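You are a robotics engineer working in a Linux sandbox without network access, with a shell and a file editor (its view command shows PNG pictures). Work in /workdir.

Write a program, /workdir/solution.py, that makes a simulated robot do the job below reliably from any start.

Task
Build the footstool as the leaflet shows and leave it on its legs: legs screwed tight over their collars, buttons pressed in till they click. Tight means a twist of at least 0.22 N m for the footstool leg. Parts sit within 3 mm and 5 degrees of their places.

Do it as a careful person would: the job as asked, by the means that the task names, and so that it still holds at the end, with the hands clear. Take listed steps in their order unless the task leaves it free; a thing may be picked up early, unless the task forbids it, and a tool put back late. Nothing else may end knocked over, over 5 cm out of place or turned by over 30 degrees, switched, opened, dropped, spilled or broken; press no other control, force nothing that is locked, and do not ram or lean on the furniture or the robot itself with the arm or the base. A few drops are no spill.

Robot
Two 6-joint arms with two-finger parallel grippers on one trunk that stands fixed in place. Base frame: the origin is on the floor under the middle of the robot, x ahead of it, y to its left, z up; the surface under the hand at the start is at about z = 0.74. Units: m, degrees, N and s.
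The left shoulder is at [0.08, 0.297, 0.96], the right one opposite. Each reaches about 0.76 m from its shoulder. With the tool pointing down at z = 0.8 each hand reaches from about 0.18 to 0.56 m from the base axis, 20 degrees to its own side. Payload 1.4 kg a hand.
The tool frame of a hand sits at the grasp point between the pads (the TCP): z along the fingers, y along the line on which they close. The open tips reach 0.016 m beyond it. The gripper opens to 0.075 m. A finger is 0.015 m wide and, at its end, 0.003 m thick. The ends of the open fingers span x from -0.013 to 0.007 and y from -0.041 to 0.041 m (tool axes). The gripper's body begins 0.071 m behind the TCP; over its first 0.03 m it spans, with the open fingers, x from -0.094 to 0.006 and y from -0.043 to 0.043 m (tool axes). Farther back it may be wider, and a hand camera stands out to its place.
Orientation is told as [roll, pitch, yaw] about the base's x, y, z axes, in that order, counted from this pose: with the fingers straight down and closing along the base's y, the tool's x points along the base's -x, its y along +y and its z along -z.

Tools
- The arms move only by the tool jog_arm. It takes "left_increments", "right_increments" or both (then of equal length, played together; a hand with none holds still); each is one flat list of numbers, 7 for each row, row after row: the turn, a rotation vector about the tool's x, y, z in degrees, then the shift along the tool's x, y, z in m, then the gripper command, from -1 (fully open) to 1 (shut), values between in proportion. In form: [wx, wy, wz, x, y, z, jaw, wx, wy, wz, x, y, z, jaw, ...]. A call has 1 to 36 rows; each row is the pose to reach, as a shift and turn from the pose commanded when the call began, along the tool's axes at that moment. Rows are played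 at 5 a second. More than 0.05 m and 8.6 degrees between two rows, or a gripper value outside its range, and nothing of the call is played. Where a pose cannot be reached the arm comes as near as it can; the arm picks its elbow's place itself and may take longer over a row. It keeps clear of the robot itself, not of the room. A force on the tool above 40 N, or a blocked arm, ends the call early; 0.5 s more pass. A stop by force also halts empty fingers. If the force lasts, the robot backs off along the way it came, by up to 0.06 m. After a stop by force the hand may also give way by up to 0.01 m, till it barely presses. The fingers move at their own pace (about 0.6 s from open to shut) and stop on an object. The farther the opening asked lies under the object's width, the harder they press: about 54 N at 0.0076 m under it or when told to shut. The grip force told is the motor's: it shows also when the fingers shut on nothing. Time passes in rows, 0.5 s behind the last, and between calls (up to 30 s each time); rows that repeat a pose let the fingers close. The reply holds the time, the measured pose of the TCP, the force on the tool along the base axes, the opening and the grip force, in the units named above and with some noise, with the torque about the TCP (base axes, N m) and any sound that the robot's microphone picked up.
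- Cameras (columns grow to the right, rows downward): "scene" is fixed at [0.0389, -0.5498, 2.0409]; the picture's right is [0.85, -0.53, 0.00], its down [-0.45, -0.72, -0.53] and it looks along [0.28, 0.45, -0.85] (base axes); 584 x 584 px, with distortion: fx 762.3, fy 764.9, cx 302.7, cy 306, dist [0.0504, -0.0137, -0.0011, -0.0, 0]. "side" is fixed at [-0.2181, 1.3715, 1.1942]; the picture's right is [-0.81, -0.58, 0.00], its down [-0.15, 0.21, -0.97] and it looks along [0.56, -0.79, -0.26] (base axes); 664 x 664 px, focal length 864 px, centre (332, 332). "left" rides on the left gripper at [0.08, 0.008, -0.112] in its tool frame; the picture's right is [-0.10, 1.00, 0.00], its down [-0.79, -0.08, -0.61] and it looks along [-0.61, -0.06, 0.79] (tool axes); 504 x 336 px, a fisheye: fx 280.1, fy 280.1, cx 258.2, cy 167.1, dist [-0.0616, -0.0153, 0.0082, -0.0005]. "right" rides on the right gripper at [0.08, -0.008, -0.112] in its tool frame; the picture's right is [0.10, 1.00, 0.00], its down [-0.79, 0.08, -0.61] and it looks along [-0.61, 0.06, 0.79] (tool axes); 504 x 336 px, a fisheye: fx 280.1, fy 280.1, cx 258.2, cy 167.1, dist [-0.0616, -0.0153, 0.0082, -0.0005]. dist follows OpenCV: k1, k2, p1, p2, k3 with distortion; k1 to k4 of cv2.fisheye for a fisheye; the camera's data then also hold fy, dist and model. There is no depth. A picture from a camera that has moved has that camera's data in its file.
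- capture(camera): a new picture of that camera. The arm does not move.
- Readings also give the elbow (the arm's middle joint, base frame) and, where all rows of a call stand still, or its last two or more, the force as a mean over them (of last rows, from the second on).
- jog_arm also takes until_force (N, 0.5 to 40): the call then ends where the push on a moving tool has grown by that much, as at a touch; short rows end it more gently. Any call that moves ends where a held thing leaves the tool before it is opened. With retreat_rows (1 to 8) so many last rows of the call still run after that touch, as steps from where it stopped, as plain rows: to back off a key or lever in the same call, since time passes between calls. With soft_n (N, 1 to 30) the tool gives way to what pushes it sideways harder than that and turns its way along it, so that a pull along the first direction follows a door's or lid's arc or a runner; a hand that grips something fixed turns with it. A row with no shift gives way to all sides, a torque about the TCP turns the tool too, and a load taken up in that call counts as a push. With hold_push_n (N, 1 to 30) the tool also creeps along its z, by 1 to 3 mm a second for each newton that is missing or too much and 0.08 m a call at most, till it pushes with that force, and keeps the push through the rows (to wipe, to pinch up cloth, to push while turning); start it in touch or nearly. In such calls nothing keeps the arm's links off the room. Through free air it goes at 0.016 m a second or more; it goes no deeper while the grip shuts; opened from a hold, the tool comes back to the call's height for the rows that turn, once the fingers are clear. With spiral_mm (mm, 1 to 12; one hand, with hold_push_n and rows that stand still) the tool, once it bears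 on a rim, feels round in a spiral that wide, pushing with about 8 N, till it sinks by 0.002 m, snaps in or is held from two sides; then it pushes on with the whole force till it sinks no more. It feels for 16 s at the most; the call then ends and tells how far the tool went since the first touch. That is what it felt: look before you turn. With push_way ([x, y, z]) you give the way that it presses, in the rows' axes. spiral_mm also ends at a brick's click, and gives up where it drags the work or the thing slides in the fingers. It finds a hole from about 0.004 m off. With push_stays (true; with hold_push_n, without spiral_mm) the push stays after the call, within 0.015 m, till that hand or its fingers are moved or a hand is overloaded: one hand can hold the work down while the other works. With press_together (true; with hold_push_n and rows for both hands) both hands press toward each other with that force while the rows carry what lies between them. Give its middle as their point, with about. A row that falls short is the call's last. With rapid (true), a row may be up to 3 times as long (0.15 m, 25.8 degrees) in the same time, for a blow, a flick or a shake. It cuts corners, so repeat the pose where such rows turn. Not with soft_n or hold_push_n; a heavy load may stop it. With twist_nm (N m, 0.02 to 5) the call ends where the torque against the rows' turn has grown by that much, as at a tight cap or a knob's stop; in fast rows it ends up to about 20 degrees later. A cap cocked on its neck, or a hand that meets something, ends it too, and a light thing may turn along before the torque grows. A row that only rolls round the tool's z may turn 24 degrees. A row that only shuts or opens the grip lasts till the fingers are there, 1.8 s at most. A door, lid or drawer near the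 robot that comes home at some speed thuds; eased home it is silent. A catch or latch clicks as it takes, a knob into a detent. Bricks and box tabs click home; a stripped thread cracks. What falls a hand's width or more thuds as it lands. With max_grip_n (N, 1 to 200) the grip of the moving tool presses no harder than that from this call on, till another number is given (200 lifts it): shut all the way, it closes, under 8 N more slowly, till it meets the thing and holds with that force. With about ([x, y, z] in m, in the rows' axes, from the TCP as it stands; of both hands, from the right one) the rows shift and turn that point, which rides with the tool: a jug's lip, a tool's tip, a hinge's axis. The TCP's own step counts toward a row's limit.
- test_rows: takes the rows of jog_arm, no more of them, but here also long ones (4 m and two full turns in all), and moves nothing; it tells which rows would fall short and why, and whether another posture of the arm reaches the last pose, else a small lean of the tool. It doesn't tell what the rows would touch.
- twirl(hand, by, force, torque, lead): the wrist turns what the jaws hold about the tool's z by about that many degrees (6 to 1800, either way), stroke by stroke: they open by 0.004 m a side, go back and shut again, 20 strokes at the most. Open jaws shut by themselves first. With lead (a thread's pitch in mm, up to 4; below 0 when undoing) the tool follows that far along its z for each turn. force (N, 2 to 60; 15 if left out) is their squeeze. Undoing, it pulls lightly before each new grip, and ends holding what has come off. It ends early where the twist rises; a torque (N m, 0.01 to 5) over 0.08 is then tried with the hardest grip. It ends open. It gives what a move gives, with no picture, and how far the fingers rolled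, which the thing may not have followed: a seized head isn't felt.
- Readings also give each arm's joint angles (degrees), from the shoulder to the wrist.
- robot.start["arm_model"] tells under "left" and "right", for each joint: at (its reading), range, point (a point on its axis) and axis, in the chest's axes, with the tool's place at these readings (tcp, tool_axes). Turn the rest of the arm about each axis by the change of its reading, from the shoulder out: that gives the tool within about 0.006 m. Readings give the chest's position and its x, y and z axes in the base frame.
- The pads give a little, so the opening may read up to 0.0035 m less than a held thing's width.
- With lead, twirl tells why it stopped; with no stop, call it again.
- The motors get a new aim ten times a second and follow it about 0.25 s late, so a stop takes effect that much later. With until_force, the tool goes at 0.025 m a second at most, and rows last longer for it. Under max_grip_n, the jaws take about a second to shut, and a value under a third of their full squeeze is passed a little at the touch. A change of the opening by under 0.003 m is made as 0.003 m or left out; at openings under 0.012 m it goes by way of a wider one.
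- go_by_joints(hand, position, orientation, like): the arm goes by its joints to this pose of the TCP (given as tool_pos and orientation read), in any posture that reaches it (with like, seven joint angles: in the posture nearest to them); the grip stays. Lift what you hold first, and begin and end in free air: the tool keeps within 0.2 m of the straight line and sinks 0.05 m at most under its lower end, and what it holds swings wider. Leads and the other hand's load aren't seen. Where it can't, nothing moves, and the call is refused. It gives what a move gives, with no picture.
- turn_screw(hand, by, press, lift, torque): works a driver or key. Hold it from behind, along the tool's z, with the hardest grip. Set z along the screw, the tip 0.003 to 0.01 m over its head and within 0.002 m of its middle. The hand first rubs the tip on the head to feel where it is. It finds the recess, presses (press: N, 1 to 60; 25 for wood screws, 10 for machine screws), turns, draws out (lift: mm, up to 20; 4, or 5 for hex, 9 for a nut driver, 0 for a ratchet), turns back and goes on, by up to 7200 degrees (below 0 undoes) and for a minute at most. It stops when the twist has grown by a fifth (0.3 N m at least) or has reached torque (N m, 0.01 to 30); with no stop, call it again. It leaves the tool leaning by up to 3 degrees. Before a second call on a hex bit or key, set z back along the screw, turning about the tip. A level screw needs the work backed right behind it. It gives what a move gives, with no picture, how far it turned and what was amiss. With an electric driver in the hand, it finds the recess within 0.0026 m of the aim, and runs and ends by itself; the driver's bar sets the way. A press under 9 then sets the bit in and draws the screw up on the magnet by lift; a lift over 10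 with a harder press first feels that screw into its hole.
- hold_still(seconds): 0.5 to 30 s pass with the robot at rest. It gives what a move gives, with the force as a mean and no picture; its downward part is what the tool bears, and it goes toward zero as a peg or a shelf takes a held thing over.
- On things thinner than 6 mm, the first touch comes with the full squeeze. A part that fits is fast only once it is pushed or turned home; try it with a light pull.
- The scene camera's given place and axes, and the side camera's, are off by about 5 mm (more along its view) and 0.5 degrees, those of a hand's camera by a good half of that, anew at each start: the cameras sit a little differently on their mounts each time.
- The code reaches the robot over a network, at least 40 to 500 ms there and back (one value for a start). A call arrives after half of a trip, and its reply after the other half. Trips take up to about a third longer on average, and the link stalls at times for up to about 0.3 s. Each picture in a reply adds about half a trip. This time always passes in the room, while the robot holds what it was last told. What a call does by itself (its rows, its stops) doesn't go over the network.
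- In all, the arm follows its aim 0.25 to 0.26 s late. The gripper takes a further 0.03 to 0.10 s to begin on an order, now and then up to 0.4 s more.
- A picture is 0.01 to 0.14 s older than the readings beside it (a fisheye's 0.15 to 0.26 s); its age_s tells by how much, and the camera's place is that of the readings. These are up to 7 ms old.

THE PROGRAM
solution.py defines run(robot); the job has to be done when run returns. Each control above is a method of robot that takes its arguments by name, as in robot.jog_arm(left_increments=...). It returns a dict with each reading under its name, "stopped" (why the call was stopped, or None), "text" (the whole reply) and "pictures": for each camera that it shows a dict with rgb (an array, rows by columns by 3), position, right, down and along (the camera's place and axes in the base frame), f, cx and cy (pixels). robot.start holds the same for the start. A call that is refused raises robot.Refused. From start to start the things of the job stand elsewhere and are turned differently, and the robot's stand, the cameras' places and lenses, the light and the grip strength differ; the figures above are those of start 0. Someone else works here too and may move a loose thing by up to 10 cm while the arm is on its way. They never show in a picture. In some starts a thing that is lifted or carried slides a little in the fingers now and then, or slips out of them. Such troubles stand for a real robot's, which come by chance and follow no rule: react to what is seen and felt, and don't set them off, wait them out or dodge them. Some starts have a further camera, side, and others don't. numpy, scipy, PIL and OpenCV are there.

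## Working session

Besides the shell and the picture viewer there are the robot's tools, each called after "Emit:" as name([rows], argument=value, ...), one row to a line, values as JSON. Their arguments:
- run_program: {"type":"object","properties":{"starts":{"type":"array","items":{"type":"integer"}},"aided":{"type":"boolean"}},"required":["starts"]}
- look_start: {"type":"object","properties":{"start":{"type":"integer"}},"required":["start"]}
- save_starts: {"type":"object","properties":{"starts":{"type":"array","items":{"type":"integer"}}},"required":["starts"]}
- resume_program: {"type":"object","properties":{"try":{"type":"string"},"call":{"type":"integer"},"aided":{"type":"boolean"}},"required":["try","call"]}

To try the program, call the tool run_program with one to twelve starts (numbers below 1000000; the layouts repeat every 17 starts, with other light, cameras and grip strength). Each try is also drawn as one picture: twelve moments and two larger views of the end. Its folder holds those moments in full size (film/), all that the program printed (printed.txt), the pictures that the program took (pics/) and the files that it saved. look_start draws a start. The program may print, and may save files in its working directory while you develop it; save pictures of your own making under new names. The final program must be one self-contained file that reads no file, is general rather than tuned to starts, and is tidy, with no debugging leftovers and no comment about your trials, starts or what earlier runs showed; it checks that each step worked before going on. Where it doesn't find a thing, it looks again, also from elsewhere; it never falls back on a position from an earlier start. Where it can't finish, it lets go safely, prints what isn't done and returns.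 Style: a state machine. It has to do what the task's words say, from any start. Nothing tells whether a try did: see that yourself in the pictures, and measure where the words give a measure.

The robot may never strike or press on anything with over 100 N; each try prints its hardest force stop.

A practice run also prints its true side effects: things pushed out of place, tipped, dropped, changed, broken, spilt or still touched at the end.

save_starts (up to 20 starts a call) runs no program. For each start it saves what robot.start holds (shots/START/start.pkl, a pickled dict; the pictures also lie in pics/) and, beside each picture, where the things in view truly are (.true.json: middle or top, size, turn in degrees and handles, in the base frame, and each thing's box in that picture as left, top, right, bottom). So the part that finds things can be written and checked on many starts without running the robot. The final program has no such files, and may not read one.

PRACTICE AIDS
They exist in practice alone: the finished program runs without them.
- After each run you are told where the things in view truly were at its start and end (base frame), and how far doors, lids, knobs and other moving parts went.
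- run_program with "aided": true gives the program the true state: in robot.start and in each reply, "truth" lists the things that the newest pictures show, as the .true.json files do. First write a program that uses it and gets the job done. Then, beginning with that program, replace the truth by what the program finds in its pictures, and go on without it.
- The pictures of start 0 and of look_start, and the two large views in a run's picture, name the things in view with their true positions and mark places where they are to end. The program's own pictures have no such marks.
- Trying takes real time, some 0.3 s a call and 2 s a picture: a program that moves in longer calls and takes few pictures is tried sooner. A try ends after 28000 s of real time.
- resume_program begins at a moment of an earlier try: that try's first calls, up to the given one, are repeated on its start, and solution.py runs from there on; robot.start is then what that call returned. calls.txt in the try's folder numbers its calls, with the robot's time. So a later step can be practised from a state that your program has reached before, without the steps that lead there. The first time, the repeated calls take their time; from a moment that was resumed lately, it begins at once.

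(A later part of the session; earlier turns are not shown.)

```bash
cd /workdir/dev; cat src/50_plan.py src/55_scout.py
```

```text
# ---------------------------------------------------------------- keeping clear

# Balls that fill the robot's parts, in mm: x, y, z, radius. A finger's y counts from its inner face.
FINGER_BALLS = np.array([
    [-5.5, 1.7, -14.4, 1.7], [0, 1.7, -14.4, 1.7], [5.5, 1.7, -14.4, 1.7], [-5, 2.5, -4, 2.5], [3, 2.5, -4, 2.5],
    [11, 2.5, -4, 2.5], [-4, 3.3, 5, 3.3], [7, 3.3, 5, 3.3], [18, 3.3, 5, 3.3], [-3, 4.5, 16, 4.5],
    [11, 4.5, 16, 4.5], [25, 4.5, 16, 4.5], [0, 7, 29, 7], [15, 7, 29, 7], [30, 7, 29, 7],
    [3, 10, 44, 10], [21, 10, 44, 10], [40, 10, 46, 10], [4, 13, 61, 13], [27, 13, 62, 13],
    [50, 13, 63, 13], [70, 10, 66, 10], [87, 7, 69, 7]]) * MM
HAND_BALLS = np.vstack([
    np.c_[grid([8, 44, 80], [-30, 0, 30], [86]), np.full(9, 17)],
    [[44, 0, 120, 38], [44, 0, 166, 42], [-5, 0, 128, 12], [-28, 0, 126, 10], [-50, 0, 124, 10],
     [-70, 0, 122, 12], [-87, 8, 120, 19], [-87, -8, 120, 19]]]) * MM
LINK_BALLS = (
    (1, np.array([[0, 0, z, 50] for z in (70, 135, 200, 264)]) * MM),
    (2, np.array([[x, 0, 60, 42] for x in (20, 65, 110, 155, 200, 245)]) * MM),
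    (3, np.array([[62, 0, -74, 40], [40, 0, -30, 35]]) * MM))
LINK_COUNT = sum(len(balls) for _, balls in LINK_BALLS)
PLATFORM = Shape("platform", None, [block([-0.3, 0.169], both(0.45), [0.808, 0.866])], [np.zeros((0, 10))])
PARKED = {side: np.array([70 * sign, -10, 22, -20, 0, 0]) * DEG for side, sign in SIDE.items()}
SWEEP = np.array([0.5, 0.4, 0.3, 0.2, 0.15, 0.1])
FAR = 0.06


def arm_balls(arm, postures, opening):
    """Middles of the balls that fill the arm, for each posture, and their radii; fingers first."""
    T, places, _, links = chain(arm.side, postures)
    finger = FINGER_BALLS + [0, opening / 2, 0, 0]
    groups = [(T[:, :3, :3], T[:, :3, 3], np.vstack([finger, finger * [1, -1, 1, 1], HAND_BALLS]))]
    groups += [(links[:, j], places[:, j], balls) for j, balls in LINK_BALLS]
    middles = [balls[:, :3] @ R.transpose(0, 2, 1) + p[:, None] for R, p, balls in groups]
    return carry(arm.errors.stand(), np.hstack(middles)), np.concatenate([g[2][:, 3] for g in groups])


def room_around(middles, radii, bodies):
    """For each set of balls, how near it comes to any of the bodies; FAR at most."""
    room = np.full(middles.shape[:2], FAR)
    radii = np.broadcast_to(radii, room.shape)
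    low, high = middles.min(1) - radii.max() - FAR, middles.max(1) + radii.max() + FAR
    for shape, T in bodies:
        corners = carry(T, shape.corners)
        least, most = corners.min(0), corners.max(0)
        sets = np.flatnonzero(np.all((low < most) & (high > least), 1))
        if len(sets):
            apart = np.maximum(least - middles[sets], middles[sets] - most).max(-1) - radii[sets]
            i, j = np.nonzero(apart < room[sets])
            i = sets[i]
            room[i, j] = np.minimum(room[i, j], shape.distance(carry(inv(T), middles[i, j])) - radii[i, j])
    return room.min(1)


def from_segment(points, a, b):
    share = np.clip(np.sum((points - a) * (b - a), -1) / (norm(b - a) ** 2 + 1e-12), 0, 1)
    return norm(points - a - share[..., None] * (b - a))


def ways_off(arm, T):
    """Straight ways by which a hand may leave a pose, the more natural ones first."""
    inward, ahead, back = unit((ROOT[arm.side] - T[:3, 3]) * [1, 1, 0]), T[:3, 0], T[:3, 2]
    return unit(np.array([Z, Z + back, back, Z + inward, back - ahead, back + ahead, 0.2 * Z - ahead]))


class Space:
    """The room that one arm has, with everything else standing still."""

    def __init__(self, world, arm, but=(), alone=False):
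        self.arm, self.other, self.burden = arm, None, (arm.burden, arm.burden_at)
        self.bodies = world.bodies(*but, *(part for item in (arm, *but) for part in world.family(item))) + world.fixtures
        if not alone:
            other = next(a for a in world.arms if a is not arm)
            self.other = arm_balls(other, other.posture[None], other.opening)
        self.load = np.vstack([np.zeros((0, 3))] + [carry(inv(arm.pose) @ part.pose, part.shape.skin)
                                                    for part in world.family(arm)])

    def room(self, postures, opening, load=True):
        """How near the arm, and what it carries, comes to anything in each posture."""
        reached = self.arm.room(postures, *self.burden * load) > 1.5 * DEG
        room = np.full(len(postures), -1.0)
        if reached.any():
            middles, radii = arm_balls(self.arm, postures[reached], opening)
            apart = middles[..., 2] - TABLE
            if load and len(self.load):
                T = self.arm.hand_at(postures[reached])
                points = self.load @ T[:, :3, :3].transpose(0, 2, 1) + T[:, None, :3, 3]
                own = [(cdist(a, b[-LINK_COUNT:]) - radii[-LINK_COUNT:]).min(1) for a, b in zip(points, middles)]
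                apart = np.hstack([np.minimum(points[..., 2] - TABLE, np.add(own, 0.017)), apart])
                middles, radii = np.hstack([points, middles]), np.r_[np.zeros(len(self.load)), radii]
            for end in (ROOT[self.arm.side] - 0.09 * Z, middles[:, 3 - LINK_COUNT, None]):
                own = from_segment(middles[:, :-LINK_COUNT], ROOT[self.arm.side], end) - 0.06
                apart[:, :-LINK_COUNT] = np.minimum(apart[:, :-LINK_COUNT], own)
            if self.other:
                between = cdist(middles.reshape(-1, 3), self.other[0][0]) - self.other[1] - 0.015
                apart = np.minimum(apart, between.min(1).reshape(apart.shape))
            room[reached] = np.minimum(room_around(middles, radii, self.bodies), (apart - radii).min(1))
        return room

    def way_off(self, T, by, opening):
        """The pose this far from a given one whose straight way leaves the most room."""
        ways = by * ways_off(self.arm, T)
        rooms = [self.room(self.arm.reach(shifted(T, np.linspace(0.2, 1, 5)[:, None] * way)), opening) for way in ways]
        best = np.argmax([room.min() + 0.2 * room.mean() - 0.7 * MM * i for i, room in enumerate(rooms)])
        if rooms[best].min() > -1:
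            return shifted(T, ways[best])
        return self.way_off(T, by / 2, opening) if by > 0.015 else T

    def snag(self, a, b, opening, caution):
        """Where the way by the joints fails to keep its distance, if anywhere; less is asked near an end that has less."""
        postures = np.linspace(a, b, int(np.abs(b - a) @ SWEEP / 0.02) + 3)
        places, room = forward(self.arm.side, postures)[:, :3, 3], self.room(postures, opening)
        asked = (room[[0, -1]] - 3 * MM + 0.15 * cdist(places, places[[0, -1]])).min(1)
        spare = room - np.minimum(asked, caution * np.minimum(asked, 0.022))
        return postures[spare.argmin()] if spare.min() < 0 else None

    def leads(self, posture, opening):
        """Postures by way of which the arm may get clear from this one."""
        arm, T = self.arm, self.arm.hand_at(posture)
        leads = np.vstack([arm.reach(shifted(T, by * ways_off(arm, T))) for by in (0.04, 0.08, 0.13)]
                          + [posture - np.eye(6)[1] * raised * DEG for raised in (12, 24, 40)])
        return leads[self.room(leads, opening) > np.clip(0.7 * self.room(posture[None], opening), 0, 0.022)]

    def waypoints(self, start, goal, opening, dice):
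        """Free postures round about the straight way and above it."""
        arm, count = self.arm, 600
        shares = dice.choice([0, 0, 0.25, 0.5, 0.75, 1, 1], (count, 6))
        nodes = start + np.where(dice.random((count, 6)) < 0.7, shares[:, :1], shares) * (goal - start)
        nodes[::5, 1:] += dice.random((count // 5, 1)) * (PARKED[arm.side] - nodes[::5])[:, 1:]
        nodes += dice.uniform(0.1, 1.2, (count, 1)) * dice.normal([0, -14, -15, 0, 0, 0], [20, 20, 20, 25, 10, 20], (count, 6)) * DEG
        if len(self.load):
            T = arm.hand_at(nodes)
            lowest = (T[:, 2, :3] @ self.load.T).min(1) + T[:, 2, 3]
            nodes = arm.reach(shifted(T, np.maximum(TABLE + dice.uniform(0.04, 0.11, count) - lowest, 0)[:, None] * Z))
        return nodes[self.room(nodes, opening) > 0.026][:130]

    def route(self, start, goal, opening):
        """Postures that lead to the goal without touching anything, with narrower margins if need be."""
        zero = self.arm.errors.values[Errors.ZERO]
        start = np.clip(start, JOINT_LOW + zero + 4 * DEG, JOINT_HIGH + zero - 2 * DEG)
        if self.snag(start, goal, opening, 1) is None:
            return [goal]
        dice = np.random.default_rng(0)
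        ends = np.vstack([start, goal, self.leads(start, opening), self.leads(goal, opening)])
        for caution in (1, 0.5):
            way = self.shortest(np.vstack([ends, self.waypoints(start, goal, opening, dice)]), opening, caution)
            if way:
                return way
        raise Trouble(f"the {self.arm.side} arm finds no free way")

    def shortest(self, nodes, opening, caution):
        """A free way from the first posture to the second by the others. Legs that pass near a snag are shunned."""
        places, points = forward(self.arm.side, nodes)[:, :3, 3] * [1, 1, 1.6], nodes * SWEEP
        lengths = cdist(places, places) + 0.12 * cdist(nodes, nodes) + 0.03
        untested = np.ones(lengths.shape, bool)
        for _ in range(200):
            before = dijkstra(lengths, indices=0, return_predecessors=True)[1]
            way = [1]
            while way[0] > 0:
                way.insert(0, before[way[0]])
            if way[0] < 0:
                break
            for a, b in zip(way, way[1:]):
                snag = self.snag(nodes[a], nodes[b], opening, caution) if untested[a, b] else None
                untested[a, b] = False
                if snag is not None:
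                    lengths[a, b] = lengths[b, a] = np.inf
                    lengths += 0.3 * untested * np.exp(-(from_segment(snag * SWEEP, points, points[:, None]) / 0.07) ** 2)
                    break
            else:
                return list(nodes[way[1:]])
        return None


# ---------------------------------------------------------------- looking around

# Hand poses from which the whole table is seen: x, y, z, roll, pitch, yaw.
LOOKOUTS = {
    "right": [(0.32, -0.12, 0.97, 0, 0, 15), (0.42, -0.02, 0.95, -10, -5, 80), (0.5, -0.16, 0.96, 8, -25, 15),
              (0.42, -0.1, 0.96, 14, 5, -65), (0.4, -0.33, 0.97, 6, -3, -90), (0.25, -0.35, 0.98, 5, 8, 0),
              (0.42, -0.45, 0.96, -12, 5, 75), (0.49, -0.27, 0.95, -22, 0, 90)],
    "left": [(0.32, 0.08, 0.97, 0, 0, -25), (0.4, 0, 0.95, 8, 0, -85), (0.49, 0.1, 0.96, -8, -25, -35),
             (0.41, 0.36, 0.98, 12, 8, -95), (0.25, 0.33, 0.98, -5, 8, -5), (0.43, 0.16, 0.96, -14, 5, 70),
             (0.4, 0.46, 0.98, -8, -5, 85), (0.28, 0.58, 0.98, 12, 0, 10)]}
ALL_ROUND = rz(np.arange(0, 360, 15) * DEG)
NUDGED = np.r_[MM, MM, 0, 0, 0, 0.5 * DEG]
SLID = np.r_[[MM] * 3, [2 * DEG] * 3]


def lookouts(arm):
    return [pose(row[:3], Rotation.from_euler("xyz", row[3:], degrees=True).as_matrix())
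            for row in LOOKOUTS[arm.side]]


def stiff(arm, T, *burden):
    """A cost for hand poses near the joints' limits; infinite out of reach."""
    room = arm.room(arm.reach(T), *burden)
    return np.where(room > 1.6 * DEG, np.exp(-np.abs(room) / (10 * DEG)) + 6 * ramp(room, 6 * DEG, 0), np.inf)


class Scout:
    """Moves the hands about and keeps the world up to date with what their cameras show."""

    def __init__(self, robot):
        self.arms = [Arm(robot, side) for side in LOOKOUTS]
        self.world = World(self.arms)
        self.dice = np.random.default_rng(0)
        self.last_known = []

    def survey(self):
        """Look over the table from well above it; learn the arms' errors and find the parts."""
        world, views = self.world, []
        self.arms[1].swing(PARKED[self.arms[1].side], jaw=OPEN)
        for arm in self.arms:
            own = []
            for T in lookouts(arm):
                arm.swing(inverse(arm.side, T), jaw=OPEN)
                own.append(arm.look())
            arm.swing(PARKED[arm.side])
            find_mount(arm, own)
            world.enter(arm.errors)
            views += own
        calibrate(world.belief, views)
        search = Search(world, views)
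        search.find_table()
        for shapes in ((FRAME, RACK), (FRAME, RACK, PAD, SLAT, LEG)):
            search.find(*shapes, least=0.62)
            for view in views:
                world.observe(view)
        search.find_fixtures()
        search.find_all()

    def look(self, arm, *wanted):
        """Take a picture. Tells whether it shows the wanted parts, if need be a little off their places."""
        world = self.world
        self.view = arm.look()
        before = keep_view(self, arm)  # DEV
        for holder in self.arms:
            if holder.held:
                world.doubt(holder.held, 0.25 * SLID)
        world.observe(self.view)
        for part in wanted:
            if part in self.view.missed:
                world.doubt(part, 5 * (NUDGED if part.bearer is None else SLID))
                world.match(self.view, part)
        log_view(self, arm, before)  # DEV
        return self.view.seen.keys() >= set(wanted)

    def park(self, arm):
        if norm(arm.posture - PARKED[arm.side]) > 12 * DEG:
            self.go(arm, PARKED[arm.side])

    def go(self, arm, posture, opening=None, **options):
        if arm.room(posture) <= 1.5 * DEG:
            raise Trouble(f"the {arm.side} arm cannot reach its goal")
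        route = Space(self.world, arm).route(arm.posture, posture, max(arm.opening, opening or 0))
        arm.swing(*route, jaw=opening, pace=arm.pace(), **options)

    def travel(self, arm, T, opening=None, **options):
        """Take a hand to a pose by a free way; the other arm, if idle, gets out of the way first."""
        for other in self.arms:
            if other is not arm and not other.held:
                self.park(other)
        self.go(arm, arm.reach(T), opening, **options)

    def rise(self, arm, by):
        arm.glide(Space(self.world, arm).way_off(arm.pose, by, arm.opening))

    def vantage(self, point, distance, earlier=()):
        """A hand and a free pose from which its camera sees a point, unlike the earlier poses."""
        R = np.vstack([ALL_ROUND @ ry(pitch * DEG) for pitch in (10, -10, -30, -45, -60, -75)])
        T = np.vstack([pose(point + (distance + more) * R[:, :, 2], R) for more in (0, 0.05, 0.1, 0.16)])
        costs = 1.5 * lean(T) ** 2 + 10 * norm(T[:, :3, 3] - point) + 0.2 * self.dice.random(len(T))
        for other in earlier:
            costs += 2 * ramp(norm((T - other) @ [-0.08, 0, 0.112, 1]), 0.16, 0)
        options = []
        for arm in (arm for arm in self.arms if not arm.held):
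            postures = arm.reach(T)
            space = Space(self.world, arm, alone=not any(a.held for a in self.arms))
            free = space.room(postures, OPEN) > 0.03
            total = np.where(free, costs + stiff(arm, T) + 0.25 * norm(postures - arm.posture), np.inf)
            options.append((total.min(), arm, T[total.argmin()]))
        cost, arm, T = min(options, key=lambda option: option[0])
        if not np.isfinite(cost):
            raise Trouble(f"no hand can look at {np.round(point, 2)}")
        return arm, T

    def lose(self, part):
        print("lost sight of the", part)
        self.last_known.append(part.place * [1, 1, 0] + TABLE * Z)
        self.world.lose(part)

    def search_poses(self):
        """Where to look from: round the places where things were lost, then over the whole table."""
        for point in self.last_known[::-1]:
            earlier = []
            for _ in range(3):
                arm, T = self.vantage(point, 0.22, earlier)
                earlier.append(T)
                yield arm, T
        for arm in self.arms:
            for T in lookouts(arm):
                T = moved(T, self.dice.normal(0, 1, 6) * [0.02, 0.03, 0, 0.05, 0.05, 0.1])
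                if Space(self.world, arm, alone=True).room(arm.reach(T[None]), OPEN)[0] > 0.03:
                    yield arm, T

    def search(self, *shapes):
        """Look until no part of these shapes is missing, or there is nowhere left to look from."""
        views = []
        for arm, T in self.search_poses():
            self.travel(arm, T, OPEN)
            self.look(arm)
            views.append(self.view)
            if len(views) > 1:
                Search(self.world, views[-5:]).find_all(max(0.68, 0.9 - 0.04 * len(views)))
            if not any(map(self.world.missing, shapes)):
                break
        self.last_known = []
```

```bash
cd /workdir/dev; sed -n 1,330p src/60_handle.py
```

```text
# ---------------------------------------------------------------- taking hold and letting go

TIP = 19 * DEG


def tipping(shape, T, back, angle=TIP):
    """The motion that raises a resting part on the side that lies this way, while its far edge stays down."""
    R = Rotation.from_rotvec(angle * cross(back, Z).reshape(-1, 3)).as_matrix().reshape(back.shape + (3,))
    corners = carry(T, shape.corners)
    heel = corners[(R[..., 2, :] @ corners.T).argmin(-1)]
    return pose(heel * [1, 1, 0] + corners[:, 2].min() * Z - (R @ heel[..., None])[..., 0], R)


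class Grasp(NamedTuple):
    """Poses of a hand in a part's frame: before it shuts, once it is shut, and where it comes from and goes back to.
    Where the part reaches up to the wrist, the last joint has to stay turned to one side (+1 or -1)."""
    open: np.ndarray
    shut: np.ndarray
    entry: np.ndarray
    side: int = 0

    def at(self, T):
        return Grasp(T @ self.open, T @ self.shut, T @ self.entry, self.side + 0 * (T @ self.open)[..., 0, 0])

    def pick(self, index):
        return Grasp(*(hands[index] for hands in self))

    @property
    def back(self):
        return unit((self.entry - self.open)[..., :3, 3])


class Grasps:
    """The ways to hold a kind of part: a row for each way, a column for each like turn of the part."""

    def __init__(self, shape, turns, opening, squeeze, mass, lift, centre=np.zeros(3)):
        self.shape, self.turns, self.opening, self.squeeze = shape, pose(R=turns), opening, squeeze
        self.weight, self.lift, self.centre = -9.81 * mass * Z, lift, centre
        self.all = Grasp(*np.zeros((3, 0, len(turns), 4, 4)), np.zeros((0, len(turns))))
        self.widths = self.costs = self.fitting_costs = np.zeros(0)
        self.bulky = shape in (STOOL, PAD)

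    def add(self, grasp, width, cost, fitting_cost=0.0):
        self.all = Grasp(*(np.vstack([old, [new]]) for old, new in zip(self.all, grasp.at(self.turns))))
        self.widths, self.costs = np.r_[self.widths, width], np.r_[self.costs, cost]
        self.fitting_costs = np.r_[self.fitting_costs, fitting_cost]

    def nip(self, width, level, pitches, by_tips=True, at=np.eye(4), skew=0.0, cost=0.0, fitting_cost=0.0, side=0):
        """Nip at a level, or with the fingers' lowest corner on it, tilted about the closing line."""
        for pitch in np.array(pitches) * DEG:
            rise = by_tips * 0.007 * (np.cos(pitch) + abs(np.sin(pitch)))
            T = pose((level + rise) * Z - ry(pitch) @ NIP, ry(pitch))
            entry = at @ shifted(T, self.lift * Z)
            self.add(Grasp(at @ pose(R=rz(skew)) @ T, at @ T, entry, side), width, cost + pitch ** 2 + max(pitch, 0),
                     fitting_cost + 4 * ramp(abs(pitch), 28 * DEG, 55 * DEG))
        return self

    def placed(self, grasp, T):
        """A grasp's poses with the part at this pose. Small parts, however they lie, are taken from above."""
        hands = grasp.at(T)
        if self.shape is STOOL:
            steeper = tipping(STOOL, T, hands.back) @ hands.entry
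            return hands._replace(entry=pose(hands.entry[..., :3, 3], steeper[..., :3, :3]))
        return hands if self.bulky else hands._replace(entry=shifted(hands.open, self.lift * Z))

    def stages(self, grasp, T, aim):
        """The hand's poses, empty and laden, where the part is to be "taken" from a pose, or "put" or "fitted" there."""
        hands = self.placed(grasp, T)
        empty = hands.open if aim == "taken" or aim == "put" and self.shape is PAD else hands.shut
        laden, entries = hands.shut, [hands.entry]
        if self.bulky and aim != "fitted":
            laden = tipping(self.shape, T, hands.back) @ laden
            if self.shape is PAD:
                entries = [shifted(hands.entry, up * Z) for up in (4 * MM, 0.04, 0.08)]
            elif aim == "put":
                empty = tipping(self.shape, T, hands.back, TIP / 2) @ empty
        return [shifted(empty, 4 * MM * Z), *entries], [shifted(laden, up * Z) for up in (4 * MM, 0.035)]

    def strain(self, arm, grasp, empty, laden):
        """A cost for stages near the joints' limits; infinite out of reach."""
        centres = (inv(grasp.shut) @ np.r_[self.centre, 1])[..., :3]
        others = [stiff(arm, T) for T in empty[1:]] + [stiff(arm, T, self.weight, centres) for T in laden[1 - self.bulky:]]
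        wrist = np.any(grasp.side) and grasp.side * (grasp.side * 52 * DEG - arm.reach(laden[0])[..., 5]) > 0
        return stiff(arm, empty[0]) + np.max(others, 0) + np.where(wrist, np.inf, 0)

    def cramped(self, space, grasp, T, aim):
        """A cost for grasps that come near the joints' limits or other things; infinite if they are barred."""
        empty, laden = self.stages(grasp, T, aim)
        costs = self.strain(space.arm, grasp, empty, laden) + 20 * empty[0][..., 2, 1] ** 2 * (not self.bulky)
        for stage in empty + laden * self.bulky:
            some = np.isfinite(costs)
            room = space.room(space.arm.reach(stage[some]), self.opening, load=False)
            costs[some] += np.where(room > 1.5 * MM, 4 * ramp(room, 5 * MM, 0), np.inf)
        return costs


def rail_grasps(shape):
    """The frame is held across a long rail, from below. Between its legs the hand has little play;
    then the rail may also be held from its outer edge or its top."""
    grasps = Grasps(shape, END_FOR_END, 0.06, 200, *((0.68, 0.04) if shape is FRAME else (1.1, 0.05, -0.022 * Z)))
    for R in END_FOR_END:
        below = pose(0.08 * Y, rx(np.pi) @ R)
        if shape is FRAME:
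            grasps.nip(0.04, -0.0105, PITCHES[:-3], at=below)
        else:
            for side in (1, -1):
                for pitch, aside in ((10, -0.018), (15, -0.03)):
                    grasps.nip(0.04, -0.0105, [pitch], at=below @ pose(aside * X), cost=-40 * aside, side=side)
            grasps.nip(0.025, -0.034, PITCHES[:-2], at=pose(0.1 * Y, rx(-np.pi / 2) @ R))
            grasps.nip(0.04, -0.016, PITCHES[:-2], at=pose(0.08 * Y, R))
    return grasps


def slat_grasps():
    """A slat is held across its width. Fingers that come askew turn it straight as they shut."""
    grasps = Grasps(SLAT, END_FOR_END, 0.07, 200, 0.04, 0.04)
    for along, skew, _ in grid([-0.06, -0.03, 0, 0.03, 0.06], [-32, 0, 32], [0]):
        grasps.nip(0.04, -0.004, PITCHES, at=pose(along * Y, rz(np.pi / 2)), skew=skew * DEG,
                   cost=(along / 0.04) ** 2 + (skew / 20) ** 2)
    return grasps


def edge_grasps(depth):
    """The pad is held by an edge, with one finger slid this deep into the gap that its dowels leave."""
    def hand(pitch, slant, roll, aside, opening, level):
        R = ry(pitch * DEG) @ rx(slant * DEG) @ rz(roll * DEG)
        tips = grid(both(0.007), [(opening / 2 + 0.003) * np.sign(roll)], [-0.016]) @ R.T
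        return pose([depth, aside, level] - np.r_[tips[:, :2].mean(0), tips[:, 2].min()], R)

    grasps = Grasps(PAD, END_FOR_END, OPEN, 200, 0.5, depth + 0.028)
    for side, asides, cost in ((pose(-0.1495 * X), [-0.06, 0, 0.06], 1.0),
                               (pose(-0.11 * Y, rz(np.pi / 2)), [-0.1, -0.06, 0, 0.06, 0.1], 0.0)):
        for slant, roll, aside in grid(np.arange(-50, 51, 10), both(90), asides):
            for pitch, steep in ((-71, 0), (-65, 3)):
                T = hand(pitch, slant, roll, aside, OPEN, -0.0315)
                grasp = Grasp(T, hand(-90, slant, roll, aside, 0.045, -0.0255), shifted(T, -grasps.lift * X))
                grasps.add(grasp.at(side), 0.0455, cost + steep + (slant / 40) ** 2 + (aside / 0.065) ** 2)
    return grasps


PITCHES = (40, 30, 20, 10, 0, -10, -20, -28, -35, -40, -44, -48, -52)
GRASPS = {grasps.shape: grasps for grasps in (
    Grasps(COLLAR, ALL_ROUND, 0.056, 30, 0.05, 0.035).nip(0.042, -0.0027, PITCHES),
    Grasps(BUTTON, ALL_ROUND, 0.04, 25, 0.005, 0.035).nip(0.026, -0.005, PITCHES + (-56,))
    .nip(0.026, 0, (-110, -90, -70, 70, 90, 110), False, fitting_cost=np.inf)
    .nip(0.026, -0.0027, (40, 20, 0, -20, -40, -48), at=pose(R=rx(np.pi)), cost=1, fitting_cost=np.inf),
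    Grasps(LEG, ALL_ROUND, 0.047, 30, 0.07, 0.05).nip(0.032, 0.003, PITCHES, False)
    .nip(0.0275, 0.045, (0, -20, -40, -52, -60, -68, -75, -82), False, cost=0.3, fitting_cost=np.inf)
    .nip(0.032, 0.003, (-125, -105, -87, -68, 55, 70, 87, 105, 125), False, cost=0.3, fitting_cost=np.inf),
    slat_grasps(), rail_grasps(FRAME), rail_grasps(STOOL), edge_grasps(0.021))}
IN_HAND = np.r_[1.5 * MM, 0.7 * MM, 1.5 * MM, 1.2 * DEG, 3 * DEG, 1.2 * DEG]
RELAY_COST = 1.5


class Move(NamedTuple):
    """A part is taken by a hand with a grasp; if it has to be passed on, it is put down at a stop."""
    cost: float
    part: Part = None
    arm: Arm = None
    grasp: Grasp = None
    width: float = None
    stop: np.ndarray = None


def least(costs):
    return min(grasps.min() for grasps in costs.values())


def cheapest(moves):
    return min(moves, key=lambda move: move.cost, default=Move(np.inf))


class Handler(Scout):
    """Picks parts up, passes them from hand to hand by way of the table, and puts them in place."""

    def holds(self, part, T, aim="taken", among=None, but=()):
        """For each arm, the cost of each grasp of the part, were it at this pose; infinite where among is."""
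        grasps, costs = GRASPS[part.shape], {}
        for arm in self.arms:
            space = Space(self.world, arm, [part, *but] + self.world.of(SLAT) * (part.shape is PAD), alone=True)
            own = grasps.costs / 2 + (grasps.fitting_costs if aim == "fitted" else 0)
            rows = np.isfinite(own if among is None else own + among[arm].min(1))
            costs[arm] = np.full(grasps.all.open.shape[:2], np.inf)
            if rows.any():
                costs[arm][rows] = own[rows, None] + grasps.cramped(space, grasps.all.pick(rows), T, aim)
        return costs

    def fits(self, part, T):
        return self.holds(part, shifted(T, 0.024 * Z * (part.shape is PAD)), "fitted")

    def link(self, part, start, end):
        """The best move between two poses, given the costs of the grasps at each."""
        moves, grasps = [], GRASPS[part.shape]
        for arm in self.arms:
            costs = start[arm] + end[arm].min(1)[:, None]
            costs = costs + part.mishaps * self.dice.uniform(0.5, 1.5, costs.shape)
            best = np.unravel_index(costs.argmin(), costs.shape)
            moves.append(Move(costs[best], part, arm, grasps.all.pick(best), grasps.widths[best[0]]))
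        return cheapest(moves)

    def free_spots(self, part, arms, shunned=(), size=None):
        """Poses in which the part could stand on the table, the roomiest and handiest for these arms first."""
        world = self.world
        spots = CHART[::5, ::5].reshape(-1, 3) + 0.008 * Z
        spots = spots[world.table.distance(spots) < -0.035]
        size = size or norm(part.shape.corners[:, :2]).max()
        costs = 0.5 * norm(spots - part.place) + ramp(world.table.distance(spots), -0.09, -0.035)
        for shape, T in [*world.bodies(part), *world.fixtures, *shunned]:
            height = carry(T, shape.corners)[:, 2].max() - TABLE
            room = prism(carry(T, shape.corners), 0, 2).distance(spots) - size
            costs += np.where(room > 0.016, 1.5 * ramp(room, 0.045 + 0.4 * min(height, 0.15), 0.01), np.inf)
        for arm in arms:
            out = norm((spots - ROOT[arm.side])[:, :2])
            costs += np.where(out < 0.67, 3 * ramp(out, 0.42, 0.67) ** 2 + 2 * ramp(out, 0.28, 0.18), np.inf)
        for _ in range(30):
            if not np.isfinite(costs.min()):
                return
            spot = spots[costs.argmin()]
            costs[norm(spots - spot) < 0.04] = np.inf
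            yield pose([*spot[:2], TABLE - part.shape.corners[:, 2].min()], rz(heading(part.pose)))

    def relays(self, part, start, spots, end):
        """Moves that leave a part at one of these spots, fit to be taken on. A button would topple, so it is laid down."""
        for spot in spots if np.isfinite(least(start) + least(end)) else ():
            moves = []
            for stop in shifted(TOPPLED.poses, [*spot[:2, 3], TABLE]) if part.shape is BUTTON else [spot]:
                move = self.link(part, start, self.holds(part, stop, "put", start))
                if np.isfinite(move.cost):
                    onward = self.link(part, self.holds(part, stop, among=end), end)
                    moves.append(move._replace(cost=move.cost + RELAY_COST + onward.cost, stop=stop))
            if np.isfinite(cheapest(moves).cost):
                yield cheapest(moves)

    def plan(self, part, goal):
        """The next move that takes the part toward a pose, directly if that can be done."""
        start, end = self.holds(part, part.pose), self.fits(part, goal)
        moves = [self.link(part, start, end)]
        giver, taker = (min(self.arms, key=lambda arm: costs[arm].min()) for costs in (start, end))
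        if moves[0].cost > start[giver].min() + end[taker].min() + RELAY_COST + 1 + part.mishaps:
            moves += islice(self.relays(part, start, self.free_spots(part, {giver, taker}), end), 3)
        if cheapest(moves).cost > 18 and lean(part.pose) > 20 * DEG and np.isfinite(start[giver].min()):
            moves.append(self.tumble(part, giver, start))
        if cheapest(moves).cost == np.inf > least(end):
            moves += islice(self.relays(part, start, self.free_spots(part, [giver]), start), 1)
        return cheapest(moves)

    def tumble(self, part, arm, start):
        """A move that stands a fallen part up, or lays it so that it can be stood up, or at least more nearly."""
        moves, grasps = [], GRASPS[part.shape]
        for spot in islice(self.free_spots(part, [arm], size=part.shape.radius), 0, 12, 3):
            standing = self.holds(part, spot, "put")
            moves.append(self.link(part, start, standing)._replace(stop=spot))
            for lie in (lie for lie in LIES if lie.shape is part.shape and 0 < lie.tilt < 100):
                for stop in shifted(grasps.turns[::4] @ lie.poses[0], [*spot[:2, 3], TABLE]):
                    move = self.link(part, start, self.holds(part, stop, "put", start))
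                    if np.isfinite(move.cost):
                        onward = self.link(part, self.holds(part, stop, among=standing), standing).cost
                        moves.append(move._replace(cost=move.cost + min(onward + 2, 10 + 4 * lean(stop)), stop=stop))
        move = cheapest(moves)
        return move._replace(cost=move.cost + 4)

    def fetch(self, parts, goal):
        """Get one of these parts into a hand that can take it to the goal. Gives that arm."""
        for _ in range(6):
            parts = sorted(parts, key=lambda part: norm(part.place - goal[:3, 3]) + 0.2 * part.mishaps)
            move = Move(np.inf)
            for part in parts:
                move = cheapest([move, self.plan(part, goal)])
                if move.cost < 7:
                    break
            if move.cost > 7 and self.make_room(move.part or parts[0]) or move.cost == np.inf and self.drag(parts[0]):
                continue
            if not np.isfinite(move.cost):
                break
            print("fetch", move.part, move.arm.side, "cost %.1f" % move.cost, "pitch %.0f" % (lean(move.grasp.open) / DEG), move.stop is not None and move.stop[:3, 3])  # DEV
            self.pick(move)
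            if move.stop is None:
                return move.arm
            self.put_down(move.arm, move.stop)
            parts = [move.part]
        raise Trouble(f"no hand can bring the {parts[0]} to its place")

    def shift(self, move):
        print("shift", move.part, move.arm.side, "cost %.1f" % move.cost, "pitch %.0f" % (lean(move.grasp.open) / DEG), move.stop[:3, 3], "%.0f" % (heading(move.stop) / DEG))  # DEV
        self.pick(move)
        self.put_down(move.arm, move.stop)

    def make_room(self, part):
        """Move a loose neighbour away if it badly hinders the best grasp of a part. Tells whether it did."""
        small = [other for other in self.world.parts
                 if other is not part and other.bearer is None and other.shape.radius < 0.1]
        free = self.holds(part, part.pose, but=small)
        if not least(free) + 2.5 < least(self.holds(part, part.pose)) + part.mishaps:
            return False
        move = self.link(part, free, free)
        middles, radii = arm_balls(move.arm, move.arm.reach(part.pose @ move.grasp.open)[None], OPEN)
        rooms = {other: room_around(middles, radii, [(other.shape, other.pose)])[0] for other in small}
        shunned = [obstacle(prism(middles[0, :-LINK_COUNT], 0, 1))]
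        return any(rooms[other] < 0.015 and self.put_aside(other, shunned) for other in sorted(small, key=rooms.get))

    def put_aside(self, part, shunned):
        """Move a part to a free spot outside the shunned bodies. Tells whether that could be done."""
        start = self.holds(part, part.pose)
        arm = min(self.arms, key=lambda arm: start[arm].min())
        move = next(self.relays(part, start, self.free_spots(part, [arm], shunned), start), None)
        if move:
            self.shift(move)
        return bool(move)

    def drag(self, part):
        """Bear on a part that no hand can grasp and draw it to where one can. Tells whether that was called for."""
        if least(self.holds(part, part.pose)) < np.inf:
            return False
        R = np.vstack([ALL_ROUND @ ry(pitch) @ rz(roll)
                       for pitch, roll, _ in grid([40, 25, 0, -25, -50, -62, -70], [-90, 0, 90], [0]) * DEG])
        top, options = np.r_[part.place[:2], carry(part.pose, part.shape.corners)[:, 2].max()], []
        for way in np.vstack([length * ALL_ROUND[::2] @ X for length in (0.045, 0.07, 0.12)]):
            path = carry(part.pose, part.shape.skin) + np.linspace(0.3, 1, 6)[:, None, None] * way + 3 * MM * Z
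            if room_around(path, np.zeros(1), self.world.bodies(part)).min() < MM:
                continue
            onward = least(self.holds(part, shifted(part.pose, way))) + 15 * norm(way)
            hands = pose(top - 6 * MM * unit(way) + 0.016 * R[:, :, 2], R)
            for arm in self.arms * bool(onward < np.inf and self.world.table.distance(part.place + way) < -0.03):
                space, costs = Space(self.world, arm, [part], alone=True), onward + lean(hands)
                for T in (hands, shifted(hands, way / 2), shifted(hands, way), shifted(hands, 0.015 * Z)):
                    costs = costs + np.where(space.room(arm.reach(T), 0.0) > 4 * MM, stiff(arm, T), np.inf)
                options.append((costs.min(), arm, shifted(hands[costs.argmin()], -part.place), way))
        cost, arm, hand, way = min(options, key=lambda option: option[0], default=[np.inf] * 4)
```

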